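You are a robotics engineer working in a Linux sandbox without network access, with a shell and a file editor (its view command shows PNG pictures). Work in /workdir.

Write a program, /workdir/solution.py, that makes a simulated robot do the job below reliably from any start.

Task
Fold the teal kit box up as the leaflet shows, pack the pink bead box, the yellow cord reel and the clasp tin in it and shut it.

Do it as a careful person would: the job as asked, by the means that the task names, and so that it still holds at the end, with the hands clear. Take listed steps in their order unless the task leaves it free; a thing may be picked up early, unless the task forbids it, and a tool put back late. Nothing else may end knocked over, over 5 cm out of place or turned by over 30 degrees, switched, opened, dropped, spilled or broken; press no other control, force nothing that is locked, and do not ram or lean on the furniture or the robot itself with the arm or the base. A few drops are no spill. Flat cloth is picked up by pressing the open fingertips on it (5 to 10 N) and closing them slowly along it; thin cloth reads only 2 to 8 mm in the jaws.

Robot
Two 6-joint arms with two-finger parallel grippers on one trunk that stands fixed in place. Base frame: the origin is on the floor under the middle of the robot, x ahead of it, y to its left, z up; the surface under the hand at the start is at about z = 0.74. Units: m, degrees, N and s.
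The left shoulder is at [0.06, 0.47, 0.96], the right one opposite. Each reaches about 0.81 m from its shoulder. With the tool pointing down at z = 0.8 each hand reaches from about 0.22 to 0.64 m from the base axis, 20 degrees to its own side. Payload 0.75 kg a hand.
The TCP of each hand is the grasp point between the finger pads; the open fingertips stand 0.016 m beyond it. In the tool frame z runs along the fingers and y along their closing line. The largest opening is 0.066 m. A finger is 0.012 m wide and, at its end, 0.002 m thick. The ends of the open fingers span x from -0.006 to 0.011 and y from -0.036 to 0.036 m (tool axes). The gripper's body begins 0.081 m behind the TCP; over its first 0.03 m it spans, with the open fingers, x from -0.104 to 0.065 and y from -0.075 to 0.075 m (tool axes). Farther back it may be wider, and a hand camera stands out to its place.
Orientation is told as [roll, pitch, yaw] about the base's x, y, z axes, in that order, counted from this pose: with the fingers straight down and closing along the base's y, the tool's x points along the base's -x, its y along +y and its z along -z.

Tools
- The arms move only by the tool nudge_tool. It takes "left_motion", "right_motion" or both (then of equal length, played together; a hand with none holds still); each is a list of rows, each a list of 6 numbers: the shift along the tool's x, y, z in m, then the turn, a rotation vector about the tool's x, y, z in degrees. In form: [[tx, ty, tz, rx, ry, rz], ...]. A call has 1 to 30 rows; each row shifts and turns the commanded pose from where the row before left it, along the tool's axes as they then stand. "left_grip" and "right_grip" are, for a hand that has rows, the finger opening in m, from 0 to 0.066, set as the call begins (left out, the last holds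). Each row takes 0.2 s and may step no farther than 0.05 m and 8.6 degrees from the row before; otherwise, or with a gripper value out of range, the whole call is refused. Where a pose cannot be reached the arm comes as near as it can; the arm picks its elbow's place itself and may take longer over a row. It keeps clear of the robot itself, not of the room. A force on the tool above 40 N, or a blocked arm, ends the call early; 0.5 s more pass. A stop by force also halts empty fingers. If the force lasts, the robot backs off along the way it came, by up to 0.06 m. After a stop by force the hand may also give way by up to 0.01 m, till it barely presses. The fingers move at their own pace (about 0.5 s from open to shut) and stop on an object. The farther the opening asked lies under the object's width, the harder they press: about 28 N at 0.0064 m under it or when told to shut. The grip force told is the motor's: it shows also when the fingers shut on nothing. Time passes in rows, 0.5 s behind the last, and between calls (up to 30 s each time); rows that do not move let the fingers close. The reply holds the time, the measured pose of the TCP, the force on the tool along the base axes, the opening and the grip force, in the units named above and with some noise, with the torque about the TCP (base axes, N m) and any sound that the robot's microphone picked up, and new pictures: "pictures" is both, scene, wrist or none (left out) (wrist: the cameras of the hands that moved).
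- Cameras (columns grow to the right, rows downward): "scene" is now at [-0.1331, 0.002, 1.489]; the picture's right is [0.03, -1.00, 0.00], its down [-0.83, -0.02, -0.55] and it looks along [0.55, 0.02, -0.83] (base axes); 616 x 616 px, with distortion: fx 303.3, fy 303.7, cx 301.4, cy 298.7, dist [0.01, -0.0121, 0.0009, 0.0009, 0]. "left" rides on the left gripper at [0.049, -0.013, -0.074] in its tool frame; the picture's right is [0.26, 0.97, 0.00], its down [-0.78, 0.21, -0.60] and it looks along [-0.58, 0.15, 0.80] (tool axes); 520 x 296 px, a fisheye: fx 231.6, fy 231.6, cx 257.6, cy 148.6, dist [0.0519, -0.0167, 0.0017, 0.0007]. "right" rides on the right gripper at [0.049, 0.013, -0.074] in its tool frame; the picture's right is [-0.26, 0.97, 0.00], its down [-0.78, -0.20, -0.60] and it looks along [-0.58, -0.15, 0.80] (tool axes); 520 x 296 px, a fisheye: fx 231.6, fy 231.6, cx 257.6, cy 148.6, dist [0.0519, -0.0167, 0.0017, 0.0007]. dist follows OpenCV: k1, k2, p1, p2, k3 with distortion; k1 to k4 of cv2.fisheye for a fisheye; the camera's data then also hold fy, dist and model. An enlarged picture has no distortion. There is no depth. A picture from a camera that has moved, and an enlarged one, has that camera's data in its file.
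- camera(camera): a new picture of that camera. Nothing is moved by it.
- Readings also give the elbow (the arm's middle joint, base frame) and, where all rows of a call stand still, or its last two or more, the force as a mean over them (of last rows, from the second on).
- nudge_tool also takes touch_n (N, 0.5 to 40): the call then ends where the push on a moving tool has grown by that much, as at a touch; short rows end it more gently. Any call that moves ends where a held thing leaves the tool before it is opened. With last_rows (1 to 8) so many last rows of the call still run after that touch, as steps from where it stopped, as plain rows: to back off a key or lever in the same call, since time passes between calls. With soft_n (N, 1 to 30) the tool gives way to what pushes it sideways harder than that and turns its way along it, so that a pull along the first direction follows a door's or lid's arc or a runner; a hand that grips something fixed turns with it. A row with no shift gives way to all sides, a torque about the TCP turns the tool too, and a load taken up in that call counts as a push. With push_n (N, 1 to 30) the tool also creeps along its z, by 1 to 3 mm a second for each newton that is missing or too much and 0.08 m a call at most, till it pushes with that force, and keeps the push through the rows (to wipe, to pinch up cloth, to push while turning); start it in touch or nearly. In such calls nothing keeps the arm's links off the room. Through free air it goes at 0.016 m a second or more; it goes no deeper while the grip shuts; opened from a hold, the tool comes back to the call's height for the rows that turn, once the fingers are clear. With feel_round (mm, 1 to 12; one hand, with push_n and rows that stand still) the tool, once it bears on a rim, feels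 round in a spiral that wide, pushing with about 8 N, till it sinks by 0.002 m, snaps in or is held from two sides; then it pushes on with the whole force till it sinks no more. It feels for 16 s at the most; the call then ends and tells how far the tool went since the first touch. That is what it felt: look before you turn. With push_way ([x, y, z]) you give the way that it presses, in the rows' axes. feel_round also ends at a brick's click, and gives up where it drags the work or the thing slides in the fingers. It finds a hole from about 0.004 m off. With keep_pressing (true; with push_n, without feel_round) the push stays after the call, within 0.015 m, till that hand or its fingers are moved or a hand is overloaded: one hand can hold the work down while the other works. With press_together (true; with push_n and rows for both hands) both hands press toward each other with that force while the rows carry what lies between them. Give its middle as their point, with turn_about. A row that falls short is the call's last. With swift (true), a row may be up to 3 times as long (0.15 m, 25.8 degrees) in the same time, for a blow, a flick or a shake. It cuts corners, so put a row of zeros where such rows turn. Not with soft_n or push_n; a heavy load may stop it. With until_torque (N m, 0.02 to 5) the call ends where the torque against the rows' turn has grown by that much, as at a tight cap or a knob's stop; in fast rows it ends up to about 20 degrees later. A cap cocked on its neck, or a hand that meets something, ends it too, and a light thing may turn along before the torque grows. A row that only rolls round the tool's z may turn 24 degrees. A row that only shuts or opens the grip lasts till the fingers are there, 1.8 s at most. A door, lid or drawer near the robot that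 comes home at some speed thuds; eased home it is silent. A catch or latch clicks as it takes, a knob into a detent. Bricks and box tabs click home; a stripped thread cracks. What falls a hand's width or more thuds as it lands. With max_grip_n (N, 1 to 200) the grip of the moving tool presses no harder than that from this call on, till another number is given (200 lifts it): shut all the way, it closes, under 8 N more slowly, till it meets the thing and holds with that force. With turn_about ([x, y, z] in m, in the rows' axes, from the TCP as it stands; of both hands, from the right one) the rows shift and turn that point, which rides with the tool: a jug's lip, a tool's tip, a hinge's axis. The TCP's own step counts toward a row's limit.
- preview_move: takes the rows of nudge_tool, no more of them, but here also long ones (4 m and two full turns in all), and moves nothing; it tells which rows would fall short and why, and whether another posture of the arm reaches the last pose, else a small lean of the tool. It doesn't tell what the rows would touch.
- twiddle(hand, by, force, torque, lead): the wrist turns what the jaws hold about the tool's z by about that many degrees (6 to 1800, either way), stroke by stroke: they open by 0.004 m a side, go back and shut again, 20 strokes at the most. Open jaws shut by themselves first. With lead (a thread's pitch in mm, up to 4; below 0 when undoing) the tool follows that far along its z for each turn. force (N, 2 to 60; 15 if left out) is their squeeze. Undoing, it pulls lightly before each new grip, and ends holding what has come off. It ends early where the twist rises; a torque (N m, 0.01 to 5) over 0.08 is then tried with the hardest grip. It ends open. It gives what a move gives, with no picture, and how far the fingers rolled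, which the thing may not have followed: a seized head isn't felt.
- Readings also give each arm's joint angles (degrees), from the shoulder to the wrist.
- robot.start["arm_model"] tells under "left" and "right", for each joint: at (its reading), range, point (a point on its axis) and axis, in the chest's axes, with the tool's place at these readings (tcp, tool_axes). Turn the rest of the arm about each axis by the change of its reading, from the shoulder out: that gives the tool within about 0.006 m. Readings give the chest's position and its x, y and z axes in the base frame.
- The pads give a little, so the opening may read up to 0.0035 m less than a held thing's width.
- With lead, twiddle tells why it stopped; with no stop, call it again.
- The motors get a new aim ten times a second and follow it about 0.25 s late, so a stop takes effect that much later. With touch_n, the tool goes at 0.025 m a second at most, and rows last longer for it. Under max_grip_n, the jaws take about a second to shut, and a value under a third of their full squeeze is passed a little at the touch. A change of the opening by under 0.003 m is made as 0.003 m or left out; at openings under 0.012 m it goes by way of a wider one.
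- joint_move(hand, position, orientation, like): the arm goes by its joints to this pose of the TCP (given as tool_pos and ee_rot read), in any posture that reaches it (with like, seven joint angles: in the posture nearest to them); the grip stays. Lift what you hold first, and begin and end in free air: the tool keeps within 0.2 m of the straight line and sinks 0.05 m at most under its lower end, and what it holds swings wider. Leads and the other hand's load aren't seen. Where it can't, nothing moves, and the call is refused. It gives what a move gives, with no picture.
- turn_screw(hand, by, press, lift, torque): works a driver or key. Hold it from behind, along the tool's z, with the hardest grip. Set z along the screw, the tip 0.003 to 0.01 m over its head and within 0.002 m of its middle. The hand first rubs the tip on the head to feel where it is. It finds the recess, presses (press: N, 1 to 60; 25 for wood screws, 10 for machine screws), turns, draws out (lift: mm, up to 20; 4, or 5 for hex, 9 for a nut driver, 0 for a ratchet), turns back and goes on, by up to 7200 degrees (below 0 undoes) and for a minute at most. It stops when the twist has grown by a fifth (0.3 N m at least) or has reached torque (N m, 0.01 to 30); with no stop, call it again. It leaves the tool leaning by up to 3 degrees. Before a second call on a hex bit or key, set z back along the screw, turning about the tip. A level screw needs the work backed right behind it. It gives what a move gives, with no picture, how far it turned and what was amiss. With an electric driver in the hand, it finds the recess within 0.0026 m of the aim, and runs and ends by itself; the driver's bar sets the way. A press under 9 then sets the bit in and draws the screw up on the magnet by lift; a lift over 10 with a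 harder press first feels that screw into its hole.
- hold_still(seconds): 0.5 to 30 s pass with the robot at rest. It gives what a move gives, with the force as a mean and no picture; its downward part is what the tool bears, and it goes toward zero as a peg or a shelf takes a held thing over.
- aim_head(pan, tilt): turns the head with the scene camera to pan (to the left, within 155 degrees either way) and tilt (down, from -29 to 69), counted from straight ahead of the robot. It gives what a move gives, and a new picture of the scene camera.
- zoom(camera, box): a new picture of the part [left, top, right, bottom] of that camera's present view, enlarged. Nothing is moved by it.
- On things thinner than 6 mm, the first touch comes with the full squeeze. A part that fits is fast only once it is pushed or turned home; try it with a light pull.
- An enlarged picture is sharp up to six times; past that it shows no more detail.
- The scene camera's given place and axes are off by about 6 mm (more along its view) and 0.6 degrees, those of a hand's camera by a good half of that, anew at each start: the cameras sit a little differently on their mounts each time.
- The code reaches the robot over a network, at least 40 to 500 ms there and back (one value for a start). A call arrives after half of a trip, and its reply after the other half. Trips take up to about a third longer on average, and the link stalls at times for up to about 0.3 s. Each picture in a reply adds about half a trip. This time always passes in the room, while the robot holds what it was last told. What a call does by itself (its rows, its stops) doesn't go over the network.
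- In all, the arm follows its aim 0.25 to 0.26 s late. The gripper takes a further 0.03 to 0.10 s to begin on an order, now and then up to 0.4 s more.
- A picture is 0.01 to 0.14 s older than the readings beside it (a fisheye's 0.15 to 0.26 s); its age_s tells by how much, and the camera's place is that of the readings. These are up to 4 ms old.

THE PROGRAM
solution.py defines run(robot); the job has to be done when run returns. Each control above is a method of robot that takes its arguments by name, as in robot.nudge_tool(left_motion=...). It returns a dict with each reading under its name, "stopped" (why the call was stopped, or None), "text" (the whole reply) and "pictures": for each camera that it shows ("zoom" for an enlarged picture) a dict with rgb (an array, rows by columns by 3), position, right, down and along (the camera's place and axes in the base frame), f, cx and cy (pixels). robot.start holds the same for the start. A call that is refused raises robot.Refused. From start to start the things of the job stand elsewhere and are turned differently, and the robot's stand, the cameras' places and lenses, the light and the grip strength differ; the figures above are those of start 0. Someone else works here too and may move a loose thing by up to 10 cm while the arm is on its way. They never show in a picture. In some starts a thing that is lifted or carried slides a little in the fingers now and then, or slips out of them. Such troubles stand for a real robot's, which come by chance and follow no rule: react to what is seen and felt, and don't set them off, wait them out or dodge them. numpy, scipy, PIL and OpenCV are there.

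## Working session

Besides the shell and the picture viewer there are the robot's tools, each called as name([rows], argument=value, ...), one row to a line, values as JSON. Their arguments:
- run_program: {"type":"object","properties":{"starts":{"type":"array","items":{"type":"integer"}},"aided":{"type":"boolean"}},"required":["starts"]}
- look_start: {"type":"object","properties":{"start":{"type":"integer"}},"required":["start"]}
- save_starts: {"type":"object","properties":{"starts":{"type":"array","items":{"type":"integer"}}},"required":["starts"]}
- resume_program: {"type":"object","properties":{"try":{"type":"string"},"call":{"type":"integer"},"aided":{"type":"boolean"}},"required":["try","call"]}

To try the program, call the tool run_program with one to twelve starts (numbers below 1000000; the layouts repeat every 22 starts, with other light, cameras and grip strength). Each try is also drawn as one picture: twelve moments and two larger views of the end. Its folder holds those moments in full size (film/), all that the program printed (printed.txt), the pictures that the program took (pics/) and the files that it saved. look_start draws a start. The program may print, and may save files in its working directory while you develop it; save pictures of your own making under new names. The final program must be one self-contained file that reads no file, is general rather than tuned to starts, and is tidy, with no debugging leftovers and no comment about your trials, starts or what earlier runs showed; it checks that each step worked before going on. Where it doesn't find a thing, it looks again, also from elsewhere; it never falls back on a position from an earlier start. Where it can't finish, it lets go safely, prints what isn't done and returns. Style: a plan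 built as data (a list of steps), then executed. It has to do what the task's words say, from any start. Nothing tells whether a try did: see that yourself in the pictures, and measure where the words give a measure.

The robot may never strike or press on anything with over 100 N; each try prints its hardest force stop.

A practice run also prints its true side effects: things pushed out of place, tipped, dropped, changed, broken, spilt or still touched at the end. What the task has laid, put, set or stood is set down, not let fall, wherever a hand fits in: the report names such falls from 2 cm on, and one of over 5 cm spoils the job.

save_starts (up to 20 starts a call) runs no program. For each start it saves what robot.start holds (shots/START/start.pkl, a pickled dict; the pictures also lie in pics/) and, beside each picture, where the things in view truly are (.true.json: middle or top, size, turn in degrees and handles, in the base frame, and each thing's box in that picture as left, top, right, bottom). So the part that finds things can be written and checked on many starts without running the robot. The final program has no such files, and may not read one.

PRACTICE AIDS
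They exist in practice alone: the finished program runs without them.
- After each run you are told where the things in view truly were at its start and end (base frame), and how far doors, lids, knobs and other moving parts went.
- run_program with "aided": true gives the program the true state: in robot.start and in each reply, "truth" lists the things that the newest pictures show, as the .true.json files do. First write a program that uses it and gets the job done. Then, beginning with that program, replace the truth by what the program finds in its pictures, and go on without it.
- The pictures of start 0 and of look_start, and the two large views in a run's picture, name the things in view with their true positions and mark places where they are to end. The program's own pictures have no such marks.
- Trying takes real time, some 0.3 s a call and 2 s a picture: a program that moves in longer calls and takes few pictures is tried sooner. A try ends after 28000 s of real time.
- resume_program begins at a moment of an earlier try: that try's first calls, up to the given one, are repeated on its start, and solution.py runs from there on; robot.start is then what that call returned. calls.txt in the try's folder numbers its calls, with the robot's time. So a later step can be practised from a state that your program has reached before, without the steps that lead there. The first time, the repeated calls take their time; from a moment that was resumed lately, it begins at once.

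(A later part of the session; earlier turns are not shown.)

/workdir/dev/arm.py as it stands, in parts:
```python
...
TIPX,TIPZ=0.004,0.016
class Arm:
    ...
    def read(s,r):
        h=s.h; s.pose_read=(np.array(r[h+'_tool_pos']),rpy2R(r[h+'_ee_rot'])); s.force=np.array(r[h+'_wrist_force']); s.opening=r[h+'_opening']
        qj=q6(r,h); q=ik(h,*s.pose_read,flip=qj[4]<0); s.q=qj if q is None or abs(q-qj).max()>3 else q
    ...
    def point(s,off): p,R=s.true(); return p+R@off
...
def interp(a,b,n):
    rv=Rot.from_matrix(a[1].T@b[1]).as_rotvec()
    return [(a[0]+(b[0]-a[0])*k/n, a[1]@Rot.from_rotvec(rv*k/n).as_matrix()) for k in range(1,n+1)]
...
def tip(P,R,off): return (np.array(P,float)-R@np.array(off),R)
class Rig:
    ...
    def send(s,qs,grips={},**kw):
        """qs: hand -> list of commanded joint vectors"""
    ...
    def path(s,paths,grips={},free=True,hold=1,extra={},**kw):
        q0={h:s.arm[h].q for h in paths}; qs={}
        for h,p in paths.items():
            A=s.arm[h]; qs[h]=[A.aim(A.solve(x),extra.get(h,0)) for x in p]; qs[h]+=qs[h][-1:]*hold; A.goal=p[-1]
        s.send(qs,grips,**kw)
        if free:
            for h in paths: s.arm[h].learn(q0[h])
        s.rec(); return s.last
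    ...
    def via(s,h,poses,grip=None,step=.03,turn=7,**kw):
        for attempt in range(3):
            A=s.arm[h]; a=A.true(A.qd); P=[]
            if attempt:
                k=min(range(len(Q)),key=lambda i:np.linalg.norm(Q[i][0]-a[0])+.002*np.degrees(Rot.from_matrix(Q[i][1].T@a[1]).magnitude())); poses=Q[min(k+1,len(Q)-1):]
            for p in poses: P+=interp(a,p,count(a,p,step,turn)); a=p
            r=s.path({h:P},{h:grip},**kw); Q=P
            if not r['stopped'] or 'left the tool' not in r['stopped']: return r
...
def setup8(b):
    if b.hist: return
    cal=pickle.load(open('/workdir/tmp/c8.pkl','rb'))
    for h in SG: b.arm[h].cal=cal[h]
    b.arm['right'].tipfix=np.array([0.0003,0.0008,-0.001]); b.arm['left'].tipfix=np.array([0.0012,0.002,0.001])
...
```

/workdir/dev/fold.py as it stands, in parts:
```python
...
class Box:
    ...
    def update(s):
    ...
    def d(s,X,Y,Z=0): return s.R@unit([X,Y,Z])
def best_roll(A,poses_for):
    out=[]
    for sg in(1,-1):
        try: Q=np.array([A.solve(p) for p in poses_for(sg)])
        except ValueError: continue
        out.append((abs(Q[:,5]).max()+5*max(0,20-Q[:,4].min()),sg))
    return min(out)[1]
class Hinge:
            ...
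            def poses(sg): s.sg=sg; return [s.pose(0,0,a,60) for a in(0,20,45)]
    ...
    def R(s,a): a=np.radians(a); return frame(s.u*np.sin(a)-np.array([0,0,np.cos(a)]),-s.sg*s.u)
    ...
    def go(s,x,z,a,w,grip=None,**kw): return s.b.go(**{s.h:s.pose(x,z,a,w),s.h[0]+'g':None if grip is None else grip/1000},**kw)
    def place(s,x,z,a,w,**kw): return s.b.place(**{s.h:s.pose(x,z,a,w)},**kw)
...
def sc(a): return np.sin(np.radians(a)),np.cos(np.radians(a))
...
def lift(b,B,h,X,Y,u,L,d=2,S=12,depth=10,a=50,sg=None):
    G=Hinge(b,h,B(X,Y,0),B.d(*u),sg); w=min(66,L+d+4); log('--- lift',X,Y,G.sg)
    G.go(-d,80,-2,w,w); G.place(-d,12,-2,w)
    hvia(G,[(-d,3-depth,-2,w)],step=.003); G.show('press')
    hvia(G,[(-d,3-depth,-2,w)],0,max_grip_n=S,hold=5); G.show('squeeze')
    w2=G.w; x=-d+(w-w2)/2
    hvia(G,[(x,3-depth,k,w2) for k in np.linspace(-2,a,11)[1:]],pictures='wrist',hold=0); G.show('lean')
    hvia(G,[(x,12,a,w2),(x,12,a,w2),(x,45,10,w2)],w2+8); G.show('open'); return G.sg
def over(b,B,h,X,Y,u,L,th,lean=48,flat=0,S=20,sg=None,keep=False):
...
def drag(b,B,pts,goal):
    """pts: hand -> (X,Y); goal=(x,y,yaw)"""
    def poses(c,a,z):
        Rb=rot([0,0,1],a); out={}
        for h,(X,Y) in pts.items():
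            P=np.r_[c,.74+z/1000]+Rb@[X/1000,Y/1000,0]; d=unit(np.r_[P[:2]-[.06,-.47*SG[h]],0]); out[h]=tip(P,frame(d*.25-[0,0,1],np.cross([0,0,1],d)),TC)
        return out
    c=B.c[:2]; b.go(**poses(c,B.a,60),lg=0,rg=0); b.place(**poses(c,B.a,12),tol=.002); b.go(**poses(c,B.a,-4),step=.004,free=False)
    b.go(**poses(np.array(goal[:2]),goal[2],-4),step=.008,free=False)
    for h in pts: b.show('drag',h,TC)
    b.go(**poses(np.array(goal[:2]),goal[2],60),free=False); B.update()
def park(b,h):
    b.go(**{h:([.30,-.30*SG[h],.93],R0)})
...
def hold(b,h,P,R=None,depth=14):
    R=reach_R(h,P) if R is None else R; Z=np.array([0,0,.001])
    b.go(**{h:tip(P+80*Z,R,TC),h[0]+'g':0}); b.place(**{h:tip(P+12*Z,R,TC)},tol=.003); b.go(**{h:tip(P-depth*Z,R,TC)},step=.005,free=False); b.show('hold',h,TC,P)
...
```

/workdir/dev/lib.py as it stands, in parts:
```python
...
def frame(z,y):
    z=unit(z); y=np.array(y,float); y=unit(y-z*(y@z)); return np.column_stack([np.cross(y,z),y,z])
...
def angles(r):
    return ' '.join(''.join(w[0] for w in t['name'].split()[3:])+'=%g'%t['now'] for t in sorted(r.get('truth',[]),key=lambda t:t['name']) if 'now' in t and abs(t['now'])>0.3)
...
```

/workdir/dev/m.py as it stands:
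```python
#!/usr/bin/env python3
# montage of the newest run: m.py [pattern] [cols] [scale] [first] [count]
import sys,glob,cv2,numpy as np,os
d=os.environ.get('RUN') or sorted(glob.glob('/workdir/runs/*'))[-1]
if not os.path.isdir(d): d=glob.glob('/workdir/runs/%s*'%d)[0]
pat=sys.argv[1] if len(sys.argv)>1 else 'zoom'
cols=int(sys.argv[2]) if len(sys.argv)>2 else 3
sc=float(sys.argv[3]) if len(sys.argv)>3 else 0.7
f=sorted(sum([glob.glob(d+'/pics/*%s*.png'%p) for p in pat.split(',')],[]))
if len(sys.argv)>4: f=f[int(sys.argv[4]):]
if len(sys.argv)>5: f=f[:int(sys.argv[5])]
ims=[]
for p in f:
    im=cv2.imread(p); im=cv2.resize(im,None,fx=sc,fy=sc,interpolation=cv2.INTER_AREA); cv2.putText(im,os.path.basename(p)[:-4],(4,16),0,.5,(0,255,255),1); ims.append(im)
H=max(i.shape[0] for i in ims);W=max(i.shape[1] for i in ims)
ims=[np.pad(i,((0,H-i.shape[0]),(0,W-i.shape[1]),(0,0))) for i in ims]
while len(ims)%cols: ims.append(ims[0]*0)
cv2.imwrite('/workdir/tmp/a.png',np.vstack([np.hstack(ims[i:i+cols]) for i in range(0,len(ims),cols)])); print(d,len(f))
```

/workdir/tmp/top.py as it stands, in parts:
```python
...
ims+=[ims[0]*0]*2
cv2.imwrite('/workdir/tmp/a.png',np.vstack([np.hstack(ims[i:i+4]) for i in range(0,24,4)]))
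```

resume_program(try="017_start8", call=36, aided=true)

```text
start 8: the program ran to its end; ended at 108 s after 15 calls; force stops 0; side effects: kb box is still touched; picture: runs/019_start8/film.png
truly, at the start (base frame, m): teal kit box middle [0.446, 0.062, 0.741], turned 180.0 degrees; pink bead box middle [0.488, 0.357, 0.75], turned -105.0 degrees; teal kit box inside top [0.446, 0.06, 0.743], turned 180.0 degrees; yellow cord reel middle [0.666, 0.228, 0.75], turned 134.0 degrees; clasp tin middle [0.611, -0.292, 0.749], turned 34.0 degrees; teal kit box right lid wing middle [0.344, -0.163, 0.741], turned to 0.0 degrees (shut 90.0, open 0.0); teal kit box right back ear middle [0.333, -0.051, 0.741], turned to 0.0 degrees (shut 90.0, open 0.0); teal kit box lid middle [0.446, -0.16, 0.741], turned to 0.0 degrees (shut 90.0, open 0.0); teal kit box back wall middle [0.446, -0.052, 0.741], turned to -0.0 degrees (shut 90.0, open 0.0); teal kit box right front ear middle [0.333, 0.174, 0.741], turned to -0.0 degrees (shut 90.0, open 0.0); teal kit box wall top middle [0.446, 0.205, 0.741], turned to -0.0 degrees (shut 90.0, open 0.0); teal kit box inner wall middle [0.446, 0.234, 0.741], turned to -0.0 degrees (shut 90.0, open 0.0); teal kit box front wall middle [0.446, 0.175, 0.741], turned to -0.0 degrees (shut 90.0, open 0.0); teal kit box lid flap middle [0.446, -0.263, 0.741], turned to 0.0 degrees (shut 90.0, open 0.0); teal kit box right side middle [0.333, 0.062, 0.741], turned to -0.0 degrees (shut 90.0, open 0.0); teal kit box left lid wing middle [0.549, -0.163, 0.741], turned to 0.0 degrees (shut 90.0, open 0.0)
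truly, at the end (base frame, m): teal kit box middle [0.441, 0.11, 0.741], turned 180.0 degrees; pink bead box middle [0.488, 0.357, 0.75], turned -105.0 degrees; teal kit box inside top [0.441, 0.109, 0.743], turned 180.0 degrees; yellow cord reel middle [0.666, 0.228, 0.75], turned 134.0 degrees; clasp tin middle [0.611, -0.292, 0.749], turned 34.0 degrees; teal kit box lid flap middle [0.441, -0.187, 0.763], turned to 102.4 degrees (shut 90.0, open 0.0); teal kit box right side middle [0.328, 0.111, 0.742], turned to 0.3 degrees (shut 90.0, open 0.0); teal kit box back wall middle [0.441, -0.003, 0.741], turned to 0.0 degrees (shut 90.0, open 0.0); teal kit box front wall middle [0.442, 0.224, 0.742], turned to 0.0 degrees (shut 90.0, open 0.0); teal kit box left side middle [0.555, 0.11, 0.742], turned to 0.0 degrees (shut 90.0, open 0.0); teal kit box lid middle [0.441, -0.111, 0.742], turned to -0.0 degrees (shut 90.0, open 0.0); teal kit box wall top middle [0.442, 0.254, 0.742], turned to 0.0 degrees (shut 90.0, open 0.0); teal kit box right back ear middle [0.328, -0.002, 0.742], turned to 0.0 degrees (shut 90.0, open 0.0); teal kit box right front ear middle [0.329, 0.223, 0.742], turned to 0.4 degrees (shut 90.0, open 0.0); teal kit box left back ear middle [0.554, -0.002, 0.742], turned to 0.1 degrees (shut 90.0, open 0.0); teal kit box right lid wing middle [0.338, -0.114, 0.742], turned to 0.5 degrees (shut 90.0, open 0.0)
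truly, parts that move: teal kit box right lid wing turns from 90 (shut) to 0 (open) degrees: 0 at the start, 0 to 0.5 on the way, 0.5 at the end; teal kit box right back ear turns from 90 (shut) to 0 (open) degrees: 0 at the start, 0 to 0 on the way, 0 at the end; teal kit box lid turns from 90 (shut) to 0 (open) degrees: 0 at the start, 0 to 0 on the way, -0 at the end; teal kit box back wall turns from 90 (shut) to 0 (open) degrees: -0 at the start, -0 to -0 on the way, 0 at the end; teal kit box right front ear turns from 90 (shut) to 0 (open) degrees: -0 at the start, -0 to 0.4 on the way, 0.4 at the end; teal kit box wall top turns from 90 (shut) to 0 (open) degrees: -0 at the start, -0 to -0 on the way, 0 at the end; teal kit box inner wall turns from 90 (shut) to 0 (open) degrees: -0 at the start, -0 to -0 on the way, -0 at the end; teal kit box front wall turns from 90 (shut) to 0 (open) degrees: -0 at the start, -0 to -0 on the way, 0 at the end
```

```bash
cd /workdir; dev/l; dev/m.py right 3 0.8 1
```

```text
resumed from /workdir/runs/018_start8/rig.pkl
box [434.7 114.7] -0.3 6 lf=70.2 rfe=0.4 rlw=0.5
hold       #5 l p=[ 2.6 -3.  -1.2] e=[ 2.6 -3.  12.8] F=[-7.   6.1 18.2] lag=[-0.   2.2 -0.3  0.1 -0.6 -0.4] lf=70.2 rfe=0.4
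--- flat 0 -303 1
t120      #8 f1=[-13.1  33. ] f2=[-13.1  33. ] v=0.5 a=0.2 w=0.0 S=0.0 F=[ 4.2 -3.4  2.2] lf=120.2 rfe=0.4 rlw=0.5
t140      #9 f1=[-23.   25.1] f2=[-23.   25.1] v=0.7 a=0.3 w=0.0 S=0.0 F=[ 5.6 -4.5  2. ] lf=140.4 rfe=0.4 rlw=0.5
t155      #10 f1=[-27.9  18.1] f2=[-27.9  18.1] v=0.8 a=0.6 w=0.0 S=0.1 F=[ 4.3 -2.9  2.8] lf=154.1 rfe=0.4 rlw=0.5
t165      #11 f1=[-30.2  12.6] f2=[-30.2  12.6] v=0.8 a=0.6 w=0.0 S=0.1 F=[ 4.9 -2.8  3.5] lf=163.9 rfe=0.4 rlw=0.5
t175      #12 f1=[-32.2   7.9] f2=[-32.2   7.9] v=0.8 a=0.6 w=0.0 S=0.1 F=[ 8.6 -6.7  7.4] lf=172 rfe=0.4 rlw=0.5
t185      #13 f1=[-32.4   7.7] f2=[-32.4   7.7] v=1.3 a=0.6 w=0.0 S=0.0 F=[10.8 -8.9 17. ] lf=172 rfe=0.4 rlw=0.5
t195      #14 f1=[-33.4   7.4] f2=[-33.4   7.4] v=4.4 a=0.4 w=0.0 S=0.0 F=[10.3 -6.6 26.7] lf=172 rfe=0.4 rlw=0.5
up        #15 f1=[27.6 80.7] f2=[27.6 80.7] v=1.0 a=-0.2 w=0.0 S=0.1 F=[-1.6  3.6 -1.4] lf=102.4 rfe=0.4
box [441.5 110.5] -0.2 7 lf=102.4 rfe=0.4 rlw=0.5
/workdir/runs/019_start8 7
```

```bash
cd /workdir
python3 - <<'E'
s=open('/workdir/dev/fold.py').read()
s=s.replace("b.go(**poses(c,B.a,-4),step=.004,free=False)","b.go(**poses(c,B.a,-11),step=.004,free=False)").replace("goal[2],-4),step=.008","goal[2],-11),step=.008")
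s+='''
def ear(b,B,h,sx,sy,side=73,tilt=30,r=38,depth=14,wend=15):
    """sx,sy: corner signs"""
    A=b.arm[h]; log('--- ear',sx,sy); s,c=sc(tilt); z=B.d(0,-sy*s,-c); zt=51*sc(side)[0]+1.5-depth; x0=86.6+(zt-1.5)*sc(side)[1]/sc(side)[0]
    def pose(sg,u,v,zz,w): return tip(B(sx*(x0-u),sy*(83.2+v),zz),frame(z,B.d(-sx*sg,0)),[TIPX,sg*w/2000,TIPZ])
    sg=best_roll(A,lambda sg:[pose(sg,0,r,zt,66),pose(sg,r,-r,zt,66)]); P=lambda *a:pose(sg,*a)
    def arc(t):
        s,c=sc(t); k=np.interp(t,[0,60,90,120],[9,9,7,5]); return P(r*s-k*c,r*c+k*s,zt,66)
    def show(tag):
        p=B.R.T@(A.point([TIPX,sg*A.opening/2,TIPZ])-B.c)*1000; log(tag,'#%d'%b.r._n,'u,v,z',np.array([x0-sx*p[0],sy*p[1]-83.2,p[2]]).round(1),round(A.opening*1000,1),A.force,angles(b.last))
    b.via(h,[P(-22,r,100,66)],.066); b.place(**{h:P(-22,r,zt,66)},tol=.002); show('at')
    for seg in((0,20,40,60),(75,90),(105,120)):
        b.via(h,[arc(t) for t in seg],step=.008,free=False,pictures='wrist'); show('t%d'%seg[-1])
    for w in(40,26,wend):
        b.via(h,[P(w-1.5,-np.sqrt(max(r*r-(w-3)**2,400)),zt,w)],w/1000,step=.006,free=False,pictures='wrist',max_grip_n=200); show('w%d'%w)
    b.via(h,[P(44,-r,zt,66),P(44,-r,zt,66),P(44,-r,100,66)],.066,pictures='wrist',free=False); show('up')
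'''
open('/workdir/dev/fold.py','w').write(s)
E
cat > solution.py <<'E'
import sys; sys.path.insert(0,'/workdir/dev')
from fold import *
def run(robot):
    b=Rig(robot); setup8(b); B=Box(b)
    drag(b,B,{'left':(0,60),'right':(0,-220)},(.40,.08,0)); park(b,'right')
    for sx in(1,-1):
        sg=lift(b,B,'left',sx*86.6,55,(sx,0),53.2,a=45); B.update()
        over(b,B,'left',sx*86.6,55,(sx,0),53.2,20,sg=sg); B.update()
    hold(b,'right',B(0,-200,3))
    for sx in(1,-1): ear(b,B,'left',sx,1); B.update()
E
```

```text
(no output)
```

run_program(starts=[8], aided=true)

```text
start 8: the program ran to its end; ended at 194 s after 80 calls; force stops 0; side effects: kb box lid is still touched; picture: runs/020_start8/film.png
truly, at the start (base frame, m): teal kit box middle [0.446, 0.062, 0.741], turned 180.0 degrees; pink bead box middle [0.488, 0.357, 0.75], turned -105.0 degrees; teal kit box inside top [0.446, 0.06, 0.743], turned 180.0 degrees; yellow cord reel middle [0.666, 0.228, 0.75], turned 134.0 degrees; clasp tin middle [0.611, -0.292, 0.749], turned 34.0 degrees; teal kit box right lid wing middle [0.344, -0.163, 0.741], turned to 0.0 degrees (shut 90.0, open 0.0); teal kit box right back ear middle [0.333, -0.051, 0.741], turned to 0.0 degrees (shut 90.0, open 0.0); teal kit box lid middle [0.446, -0.16, 0.741], turned to 0.0 degrees (shut 90.0, open 0.0); teal kit box back wall middle [0.446, -0.052, 0.741], turned to -0.0 degrees (shut 90.0, open 0.0); teal kit box right front ear middle [0.333, 0.174, 0.741], turned to -0.0 degrees (shut 90.0, open 0.0); teal kit box wall top middle [0.446, 0.205, 0.741], turned to -0.0 degrees (shut 90.0, open 0.0); teal kit box inner wall middle [0.446, 0.234, 0.741], turned to -0.0 degrees (shut 90.0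, open 0.0); teal kit box front wall middle [0.446, 0.175, 0.741], turned to -0.0 degrees (shut 90.0, open 0.0); teal kit box lid flap middle [0.446, -0.263, 0.741], turned to 0.0 degrees (shut 90.0, open 0.0); teal kit box right side middle [0.333, 0.062, 0.741], turned to -0.0 degrees (shut 90.0, open 0.0); teal kit box left lid wing middle [0.549, -0.163, 0.741], turned to 0.0 degrees (shut 90.0, open 0.0)
truly, at the end (base frame, m): teal kit box middle [0.424, 0.079, 0.742], turned -178.0 degrees; pink bead box middle [0.488, 0.357, 0.75], turned -105.0 degrees; teal kit box inside top [0.424, 0.078, 0.743], turned -178.0 degrees; yellow cord reel middle [0.666, 0.228, 0.75], turned 134.0 degrees; clasp tin middle [0.611, -0.292, 0.749], turned 34.0 degrees; teal kit box lid middle [0.43, -0.142, 0.741], turned to 0.1 degrees (shut 90.0, open 0.0); teal kit box front wall middle [0.421, 0.193, 0.742], turned to 0.3 degrees (shut 90.0, open 0.0); teal kit box wall top middle [0.42, 0.222, 0.742], turned to -0.0 degrees (shut 90.0, open 0.0); teal kit box back wall middle [0.427, -0.034, 0.741], turned to -0.1 degrees (shut 90.0, open 0.0); teal kit box inner wall middle [0.42, 0.252, 0.742], turned to -0.0 degrees (shut 90.0, open 0.0); teal kit box left lid wing middle [0.533, -0.142, 0.742], turned to 0.5 degrees (shut 90.0, open 0.0); teal kit box right lid wing middle [0.328, -0.148, 0.742], turned to 0.2 degrees (shut 90.0, open 0.0); teal kit box right front ear middle [0.325, 0.189, 0.766], turned to -1.3 degrees (shut 90.0, open 0.0); teal kit box lid flap middle [0.433, -0.245, 0.741], turned to 0.1 degrees (shut 90.0, open 0.0); teal kit box right back ear middle [0.331, -0.036, 0.766], turned to -1.3 degrees (shut 90.0, open 0.0); teal kit box left front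 ear middle [0.534, 0.195, 0.742], turned to 0.3 degrees (shut 90.0, open 0.0)
truly, parts that move: teal kit box right lid wing turns from 90 (shut) to 0 (open) degrees: 0 at the start, 0 to 0.2 on the way, 0.2 at the end; teal kit box right back ear turns from 90 (shut) to 0 (open) degrees: 0 at the start, -1.4 to 0.1 on the way, -1.3 at the end; teal kit box lid turns from 90 (shut) to 0 (open) degrees: 0 at the start, 0 to 0.2 on the way, 0.1 at the end; teal kit box back wall turns from 90 (shut) to 0 (open) degrees: -0 at the start, -0.6 to 0.1 on the way, -0.1 at the end; teal kit box right front ear turns from 90 (shut) to 0 (open) degrees: -0 at the start, -1.4 to 0.1 on the way, -1.3 at the end; teal kit box wall top turns from 90 (shut) to 0 (open) degrees: -0 at the start, -0 to -0 on the way, -0 at the end; teal kit box inner wall turns from 90 (shut) to 0 (open) degrees: -0 at the start, -0 to -0 on the way, -0 at the end; teal kit box front wall turns from 90 (shut) to 0 (open) degrees: -0 at the start, -0 to 0.4 on the way, 0.3 at the end
```

```bash
cd /workdir; dev/l
```

```text
box [446.1  61.8] -0.0 6 
drag       #6 l p=[409.1 135.8   2. ] e=[ 9.1 -4.2 13. ] F=[ 4.4 -1.3  3.2] lag=[ 0.5 -0.5  0.8  0.2 -0.2 -0.1] 
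drag       #6 r p=[ 411.9 -137.8    4.4] e=[11.9  2.2 15.4] F=[ 6.  -0.5  5.9] lag=[ 0.9 -0.2  0.7 -0.   0.   0.1] 
box [417.7  77.7] 0.4 6 
--- lift 86.6 55 -1
press     #15 f1=[-2.   0.9] f2=[57.2 -1. ] v=-0.3 a=-1.8 w=59.3 S=1.8 F=[-7.2  5.8  8.9] 
squeeze   #16 f1=[17.   1.1] f2=[50.4  0.6] v=-0.8 a=-0.9 w=33.4 S=11.2 F=[ 5.9 -1.8 10.8] 
lean      #17 f1=[21.6  5.7] f2=[21.6  5.7] v=-0.3 a=44.5 w=0.0 S=19.4 F=[ 1.5 -0.4 -0.6] 
open      #18 f1=[ 6.6 47.4] f2=[46.8 54.6] v=-1.0 a=10.3 w=40.9 S=0.0 F=[-4.7  3.3  0.7] lbe=0.4
box [410.8  77.3] 1.4 6 lbe=0.4
--- over 86.6 55 -1
down      #22 f1=[-2.2  1.3] f2=[56.8  1.2] v=1.3 a=-0.1 w=59.0 S=0.2 F=[-3.6  2.3  2.7] lbe=0.4
squeeze   #23 f1=[28.5  1.2] f2=[28.5  1.2] v=0.3 a=-0.0 w=0.0 S=12.0 F=[-6.3  3.6  1.4] lbe=0.4
raise     #24 f1=[ 1.  33.2] f2=[ 1.  33.2] v=1.9 a=-0.2 w=0.0 S=12.1 F=[ 6.1 -4.4 -1.2] lbe=0.4
lean      #25 f1=[-25.   24.5] f2=[-25.   24.5] v=-1.2 a=48.0 w=0.0 S=12.2 F=[ 0.8 -0.   1.1] lbe=0.4
up        #27 f1=[-4.5 65.9] f2=[25.5 65.8] v=1.3 a=-0.1 w=30.0 S=0.0 F=[ 2.4 -3.2 -3.3] lbe=0.4
box [415.8  78.5] 0.6 6 lbe=0.4
--- lift -86.6 55 1
press     #35 f1=[-2.2  0.6] f2=[56.1 -1.5] v=-1.6 a=-2.1 w=58.3 S=0.0 F=[ 4.4 -7.2 19.4] 
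squeeze   #36 f1=[-1.3  0.7] f2=[50.5 -1.5] v=-0.9 a=-2.5 w=51.8 S=11.0 F=[ 1.6 -6.1 19.6] 
lean      #37 f1=[-0.7  1.8] f2=[34.7 36.2] v=2.5 a=44.2 w=49.4 S=11.0 F=[ 2.1 -5.5 13.6] rs=46.7
open      #38 f1=[-2.7 44. ] f2=[55.9 54.5] v=0.1 a=10.2 w=59.5 S=0.0 F=[-3.3  3.1 -1.3] rs=19.1
box [418.2  75. ] 1.3 7 rs=19.1
--- over -86.6 55 1
down      #42 f1=[-2.6  1.8] f2=[56.9  1.8] v=-0.3 a=0.1 w=59.5 S=0.1 F=[0.6 0.4 1.4] rs=19.1
squeeze   #43 f1=[5.2 2.3] f2=[49.5  2.3] v=0.2 a=-0.0 w=44.3 S=16.0 F=[ 1.4 -1.  12.1] lbe=0.4 rs=19.6
raise     #44 f1=[-3.7 36.2] f2=[ 3.7 36.2] v=1.7 a=-0.2 w=7.4 S=16.7 F=[-0.7 -0.3 -1.1] lbe=0.4 ls=1.3 rs=64.5
lean      #45 f1=[-29.3  24.5] f2=[-27.7  26.2] v=3.3 a=47.7 w=2.3 S=14.9 F=[ 2.5 -3.6  6.1] lbe=0.4 ls=1.1 rbe=-0.7 rfe=-0.7 rs=135.4
up        #47 f1=[-3.4 67.1] f2=[26.5 67.1] v=1.4 a=-0.1 w=29.9 S=0.1 F=[ 1.   0.4 -1.3] fw=0.4 ls=1.1 rbe=-1.4 rfe=-1.4 rs=71.2
box [418.2  73.6] 1.5 6 fw=0.4 ls=1.1 rbe=-1.4 rfe=-1.4 rs=71.2
hold       #54 r p=[6.3 4.6 1. ] e=[ 6.3  4.6 15. ] F=[-5.9 -5.6 19.7] lag=[-0.1  2.3  0.4 -0.2 -0.6  0. ] fw=0.4 lbe=0.4 llw=0.6 rbe=-1.4 rfe=-1.4 rs=71.1
--- ear 1 1
at #59 u,v,z [-16.8  38.6  30.2] 65.9 [ 4.9 -1.8 -1.6] fw=0.4 llw=0.6 ls=1.1 rbe=-1.4
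t60 #60 u,v,z [28.9 26.6 32.9] 65.9 [ 3.4 -2.3 -1. ] fw=0.4 llw=0.6 ls=1.1 rbe=-1.4
t90 #61 u,v,z [35.   5.  37.8] 65.9 [-2.6  1.8  0.7] fw=0.4 llw=0.6 ls=1.1 rbe=-1.4
t120 #62 u,v,z [ 32.5 -16.9  41.5] 65.9 [-3.5  2.8  0.1] fw=0.4 llw=0.6 ls=1.1 rbe=-1.4
w40 #63 u,v,z [ 38.  -20.4  33. ] 39.8 [ 3.8 -1.9 -2.2] fw=0.4 llw=0.6 ls=1.1 rbe=-1.4
w26 #64 u,v,z [ 21.8 -32.7  41.5] 25.9 [-3.5  1.6  1.2] fw=0.4 llw=0.6 ls=1.1 rbe=-1.4
w15 #65 u,v,z [ 10.3 -38.2  41.8] 14.9 [-4.   1.9  1. ] fw=0.4 llw=0.6 ls=1.1 rbe=-1.4
up #66 u,v,z [ 43.8 -39.3  97.3] 65.8 [-0.2 -0.1 -3. ] fw=0.4 llw=0.5 ls=1.1 rbe=-1.4
box [423.6  78.9] 1.6 6 fw=0.4 llw=0.5 ls=1.1 rbe=-1.4
--- ear -1 1
     ['left hand out of reach, approached as far as the arm can: row 14 (row 14: joint 6 at its end (1 is at the shoulder); short by 0.01 m and 7.0 degrees)']
at #72 u,v,z [22.8  6.2 44.4] 65.8 [ 2.6 -1.6 -1.2] llw=0.5 rbe=-1.3 rfe=-1.3 rs=71
t60 #74 u,v,z [20.1 25.  35. ] 65.8 [ 2.3 -1.8 -1.8] llw=0.5 rbe=-1.3 rfe=-1.3 rs=71
t90 #75 u,v,z [32.9 37.6 26.8] 65.8 [-2.9  1.5  0.8] llw=0.5 rbe=-1.3 rfe=-1.3 rs=71
t120 #76 u,v,z [53.4 32.1 18.1] 65.8 [-2.8  1.7  1.5] llw=0.5 rbe=-1.3 rfe=-1.3 rs=71
     ['left hand out of reach, approached as far as the arm can: row 1 (row 1: joint 6 at its end (1 is at the shoulder); short by 0.004 m and 1.0 degrees)']
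w40 #77 u,v,z [51.  22.2 21.2] 39.7 [ 1.9 -0.9  0.6] llw=0.5 rbe=-1.3 rfe=-1.3 rs=71
w26 #78 u,v,z [71.9  8.  20.9] 25.7 [-3.3  1.7  1.9] llw=0.5 rbe=-1.3 rfe=-1.3 rs=71
w15 #79 u,v,z [72.4 -7.  30.5] 14.6 [-1.3  2.   0.2] llw=0.5 rbe=-1.3 rfe=-1.3 rs=71
up #80 u,v,z [105.4  65.5  57.3] 65.8 [ 0.5 -0.3 -2. ] llw=0.5 rbe=-1.3 rfe=-1.3
box [424.1  79.5] 1.5 5 llw=0.5 rbe=-1.3 rfe=-1.3
```

```bash
cd /workdir
cat > solution.py <<'E'
import sys; sys.path.insert(0,'/workdir/dev')
from fold import *
def run(robot):
    b=Rig(robot); rng=np.random.default_rng(int(abs(robot.start['left_tool_pos'][0])*1e4)); D=[]
    def target(h):
        while 1:
            P=np.array([rng.uniform(.28,.52),-SG[h]*rng.uniform(.13,.38),rng.uniform(.80,.86)]); t=rng.normal(0,.35,2)
            R=frame([t[0],t[1],-1],rot([0,0,1],rng.uniform(-90,90))@[0,1,0]); q=ik(h,P,R)
            if q is not None and q[4]>25 and abs(q[5])<160 and q[2]<150 and -SG[h]*fk(h,q)[3][1]>.13 and abs(t).max()<.8: return q
    def do(qs,kind):
        q0={h:b.arm[h].q for h in SG}; c0={h:b.arm[h].qc for h in SG}; b.send(qs)
        D.append({h:(kind,c0[h],q0[h],b.arm[h].qc,b.arm[h].q,np.r_[b.last[h+'_wrist_force'],b.last[h+'_ft_torque']],b.last['t']) for h in SG})
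    for i in range(22):
        T={h:target(h) for h in SG}
        do({h:list(np.linspace(b.arm[h].qc,T[h],14)[1:])+[T[h]] for h in SG},'big')
        if i%4==0: do({h:[b.arm[h].qc]*8 for h in SG},'wait')
        for k in range(7):
            s=rng.choice([.4,1,2]); n=rng.choice([1,2,5])
            do({h:list(np.linspace(b.arm[h].qc,T[h]+rng.normal(0,s,6).clip(-3,3),n+1)[1:]) for h in SG},'small%d'%n)
    pickle.dump(D,open('sysid.pkl','wb'))
E
```

```text
(no output)
```

run_program(starts=[8,14])

```text
start 8: the program ran to its end; ended at 335 s after 182 calls; force stops 0; side effects: none; picture: runs/021_start8/film.png
truly, at the start (base frame, m): teal kit box middle [0.446, 0.062, 0.741], turned 180.0 degrees; pink bead box middle [0.488, 0.357, 0.75], turned -105.0 degrees; teal kit box inside top [0.446, 0.06, 0.743], turned 180.0 degrees; yellow cord reel middle [0.666, 0.228, 0.75], turned 134.0 degrees; clasp tin middle [0.611, -0.292, 0.749], turned 34.0 degrees; teal kit box right lid wing middle [0.344, -0.163, 0.741], turned to 0.0 degrees (shut 90.0, open 0.0); teal kit box right back ear middle [0.333, -0.051, 0.741], turned to 0.0 degrees (shut 90.0, open 0.0); teal kit box lid middle [0.446, -0.16, 0.741], turned to 0.0 degrees (shut 90.0, open 0.0); teal kit box back wall middle [0.446, -0.052, 0.741], turned to -0.0 degrees (shut 90.0, open 0.0); teal kit box right front ear middle [0.333, 0.174, 0.741], turned to -0.0 degrees (shut 90.0, open 0.0); teal kit box wall top middle [0.446, 0.205, 0.741], turned to -0.0 degrees (shut 90.0, open 0.0); teal kit box inner wall middle [0.446, 0.234, 0.741], turned to -0.0 degrees (shut 90.0, open 0.0); teal kit box front wall middle [0.446, 0.175, 0.741], turned to -0.0 degrees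 (shut 90.0, open 0.0); teal kit box lid flap middle [0.446, -0.263, 0.741], turned to 0.0 degrees (shut 90.0, open 0.0); teal kit box right side middle [0.333, 0.062, 0.741], turned to -0.0 degrees (shut 90.0, open 0.0); teal kit box left lid wing middle [0.549, -0.163, 0.741], turned to 0.0 degrees (shut 90.0, open 0.0)
truly, at the end (base frame, m): teal kit box middle [0.446, 0.062, 0.741], turned 180.0 degrees; pink bead box middle [0.413, 0.4, 0.75], turned -109.0 degrees; teal kit box inside top [0.446, 0.06, 0.743], turned 180.0 degrees; yellow cord reel middle [0.666, 0.228, 0.75], turned 134.0 degrees; clasp tin middle [0.611, -0.292, 0.749], turned 34.0 degrees; teal kit box wall top middle [0.446, 0.205, 0.741], turned to -0.0 degrees (shut 90.0, open 0.0); teal kit box inner wall middle [0.446, 0.234, 0.741], turned to -0.0 degrees (shut 90.0, open 0.0); teal kit box lid flap middle [0.446, -0.263, 0.741], turned to 0.0 degrees (shut 90.0, open 0.0); teal kit box front wall middle [0.446, 0.175, 0.741], turned to -0.0 degrees (shut 90.0, open 0.0); teal kit box right lid wing middle [0.344, -0.163, 0.741], turned to 0.0 degrees (shut 90.0, open 0.0); teal kit box lid middle [0.446, -0.16, 0.741], turned to 0.0 degrees (shut 90.0, open 0.0); teal kit box right front ear middle [0.333, 0.174, 0.741], turned to -0.0 degrees (shut 90.0, open 0.0); teal kit box left front ear middle [0.559, 0.174, 0.741], turned to -0.0 degrees (shut 90.0, open 0.0); teal kit box left lid wing middle [0.549, -0.163, 0.741], turned to 0.0 degrees (shut 90.0, open 0.0); teal kit box right side middle [0.333, 0.062, 0.741], turned to -0.0 degrees (shut 90.0, open 0.0); teal kit box back wall middle [0.446, -0.052, 0.741], turned to -0.0 degrees (shut 90.0, open 0.0)
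truly, parts that move: teal kit box right lid wing turns from 90 (shut) to 0 (open) degrees: 0 at the start, 0 to 0 on the way, 0 at the end; teal kit box right back ear turns from 90 (shut) to 0 (open) degrees: 0 at the start, 0 to 0 on the way, 0 at the end; teal kit box lid turns from 90 (shut) to 0 (open) degrees: 0 at the start, 0 to 0 on the way, 0 at the end; teal kit box back wall turns from 90 (shut) to 0 (open) degrees: -0 at the start, -0 to -0 on the way, -0 at the end; teal kit box right front ear turns from 90 (shut) to 0 (open) degrees: -0 at the start, -0 to -0 on the way, -0 at the end; teal kit box wall top turns from 90 (shut) to 0 (open) degrees: -0 at the start, -0 to -0 on the way, -0 at the end; teal kit box inner wall turns from 90 (shut) to 0 (open) degrees: -0 at the start, -0 to -0 on the way, -0 at the end; teal kit box front wall turns from 90 (shut) to 0 (open) degrees: -0 at the start, -0 to -0 on the way, -0 at the end

start 14: the program ran to its end; ended at 285 s after 182 calls; force stops 0; side effects: none; picture: runs/021_start14/film.png
truly, at the start (base frame, m): teal kit box middle [0.46, 0.003, 0.741], turned -176.0 degrees; pink bead box middle [0.471, 0.276, 0.75], turned 37.0 degrees; teal kit box inside top [0.46, 0.001, 0.743], turned -176.0 degrees; yellow cord reel middle [0.478, 0.402, 0.75], turned -57.0 degrees; clasp tin middle [0.425, -0.452, 0.749], turned -38.0 degrees; teal kit box right back ear middle [0.354, -0.117, 0.741], turned to 0.0 degrees (shut 90.0, open 0.0); teal kit box inner wall middle [0.449, 0.175, 0.741], turned to -0.0 degrees (shut 90.0, open 0.0); teal kit box right side middle [0.347, -0.005, 0.741], turned to -0.0 degrees (shut 90.0, open 0.0); teal kit box wall top middle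 [0.451, 0.145, 0.741], turned to -0.0 degrees (shut 90.0, open 0.0); teal kit box back wall middle [0.467, -0.111, 0.741], turned to -0.0 degrees (shut 90.0, open 0.0); teal kit box front wall middle [0.453, 0.116, 0.741], turned to -0.0 degrees (shut 90.0, open 0.0); teal kit box right lid wing middle [0.372, -0.228, 0.741], turned to 0.0 degrees (shut 90.0, open 0.0); teal kit box left front ear middle [0.566, 0.122, 0.741], turned to -0.0 degrees (shut 90.0, open 0.0); teal kit box right front ear middle [0.34, 0.108, 0.741], turned to -0.0 degrees (shut 90.0, open 0.0); teal kit box lid middle [0.474, -0.218, 0.741], turned to 0.0 degrees (shut 90.0, open 0.0); teal kit box left back ear middle [0.58, -0.103, 0.741], turned to 0.0 degrees (shut 90.0, open 0.0)
truly, at the end (base frame, m): teal kit box middle [0.46, 0.003, 0.741], turned -176.0 degrees; pink bead box middle [0.471, 0.276, 0.75], turned 37.0 degrees; teal kit box inside top [0.46, 0.001, 0.743], turned -176.0 degrees; yellow cord reel middle [0.478, 0.402, 0.75], turned -57.0 degrees; clasp tin middle [0.425, -0.452, 0.749], turned -38.0 degrees; teal kit box right front ear middle [0.34, 0.108, 0.741], turned to -0.0 degrees (shut 90.0, open 0.0); teal kit box lid flap middle [0.481, -0.321, 0.741], turned to 0.0 degrees (shut 90.0, open 0.0); teal kit box inner wall middle [0.449, 0.175, 0.741], turned to -0.0 degrees (shut 90.0, open 0.0); teal kit box wall top middle [0.451, 0.145, 0.741], turned to -0.0 degrees (shut 90.0, open 0.0); teal kit box front wall middle [0.453, 0.116, 0.741], turned to -0.0 degrees (shut 90.0, open 0.0); teal kit box right lid wing middle [0.372, -0.228, 0.741], turned to 0.0 degrees (shut 90.0, open 0.0); teal kit box lid middle [0.474, -0.218, 0.741], turned to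 0.0 degrees (shut 90.0, open 0.0); teal kit box right side middle [0.347, -0.005, 0.741], turned to -0.0 degrees (shut 90.0, open 0.0); teal kit box left lid wing middle [0.577, -0.215, 0.741], turned to 0.0 degrees (shut 90.0, open 0.0); teal kit box left front ear middle [0.566, 0.122, 0.741], turned to -0.0 degrees (shut 90.0, open 0.0); teal kit box right back ear middle [0.354, -0.117, 0.741], turned to 0.0 degrees (shut 90.0, open 0.0)
truly, parts that move: teal kit box right back ear turns from 90 (shut) to 0 (open) degrees: 0 at the start, 0 to 0 on the way, 0 at the end; teal kit box inner wall turns from 90 (shut) to 0 (open) degrees: -0 at the start, -0 to -0 on the way, -0 at the end; teal kit box right side turns from 90 (shut) to 0 (open) degrees: -0 at the start, -0 to -0 on the way, -0 at the end; teal kit box wall top turns from 90 (shut) to 0 (open) degrees: -0 at the start, -0 to -0 on the way, -0 at the end; teal kit box back wall turns from 90 (shut) to 0 (open) degrees: -0 at the start, -0 to -0 on the way, -0 at the end; teal kit box front wall turns from 90 (shut) to 0 (open) degrees: -0 at the start, -0 to -0 on the way, -0 at the end; teal kit box right lid wing turns from 90 (shut) to 0 (open) degrees: 0 at the start, 0 to 0 on the way, 0 at the end; teal kit box left front ear turns from 90 (shut) to 0 (open) degrees: -0 at the start, -0 to -0 on the way, -0 at the end
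```

```bash
cd /workdir; dev/l | head; python3 -c "import matplotlib; print(matplotlib.__version__)"; ls runs | tail -3
```

```text
     ['left hand out of reach, approached as far as the arm can: row 3 (row 3: joint 2 at its end (1 is at the shoulder); short by 0.005 m and 1.0 degrees)']
020_start8
021_start14
021_start8Traceback (most recent call last):
  File "<string>", line 1, in <module>
    import matplotlib; print(matplotlib.__version__)
    ^^^^^^^^^^^^^^^^^
ModuleNotFoundError: No module named 'matplotlib'
```

```bash
cd /workdir; cat > tmp/sid.py <<'E'
import sys; sys.path.insert(0,'/workdir/dev')
from arm import *
def plot(X,Y,C,title,W=420,H=260):
    im=np.full((H,W,3),255,'u1'); x0,x1,y0,y1=X.min(),X.max(),Y.min(),Y.max()
    for x,y,c in zip(X,Y,C): cv2.circle(im,(int(10+(x-x0)/(x1-x0)*(W-20)),int(H-10-(y-y0)/(y1-y0)*(H-35))),2,c,-1)
    cv2.putText(im,'%s x[%.2f %.2f] y[%.2f %.2f]'%(title,x0,x1,y0,y1),(4,14),0,.42,(0,0,0),1); cv2.rectangle(im,(0,0),(W-1,H-1),(0,0,0)); return im
def grav(h,q,pts):
    def z(q):
        p,R,E,W=fk(h,q); return np.array([E[2],W[2],p[2]])
    return np.array([(z(q+1e-3*np.eye(6)[j])-z(q))/np.radians(1e-3) for j in range(6)])
if __name__=='__main__':
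  cols=[]
  for st,h in((8,'left'),(8,'right'),(14,'left')):
    D=[d[h] for d in pickle.load(open(f'/workdir/runs/021_start{st}/sysid.pkl','rb'))]
    lag=np.array([d[3]-d[4] for d in D]); dq=np.array([d[4]-d[2] for d in D]); G=np.array([grav(h,d[4],0) for d in D]); ims=[]
    for j in range(6):
        C=[(200,200,200) if abs(v)<.08 else ((0,0,255) if d[0]!='big' else (0,160,255)) if v>0 else ((255,0,0) if d[0]!='big' else (200,200,0)) for v,d in zip(dq[:,j],D)]
        X=np.array([d[4][j] for d in D]) if j in(0,5) else G[:,j,1] if j in(1,2) else G[:,j,2]
        ok=abs(lag[:,j])<4; ims.append(plot(X[ok],lag[ok,j],[c for c,o in zip(C,ok) if o],f'{st}{h[0]} j{j+1}',H=190))
    cols.append(np.vstack(ims))
  cv2.imwrite('/workdir/tmp/a.png',np.hstack(cols))
E
python3 tmp/sid.py
```

```text
(no output)
```

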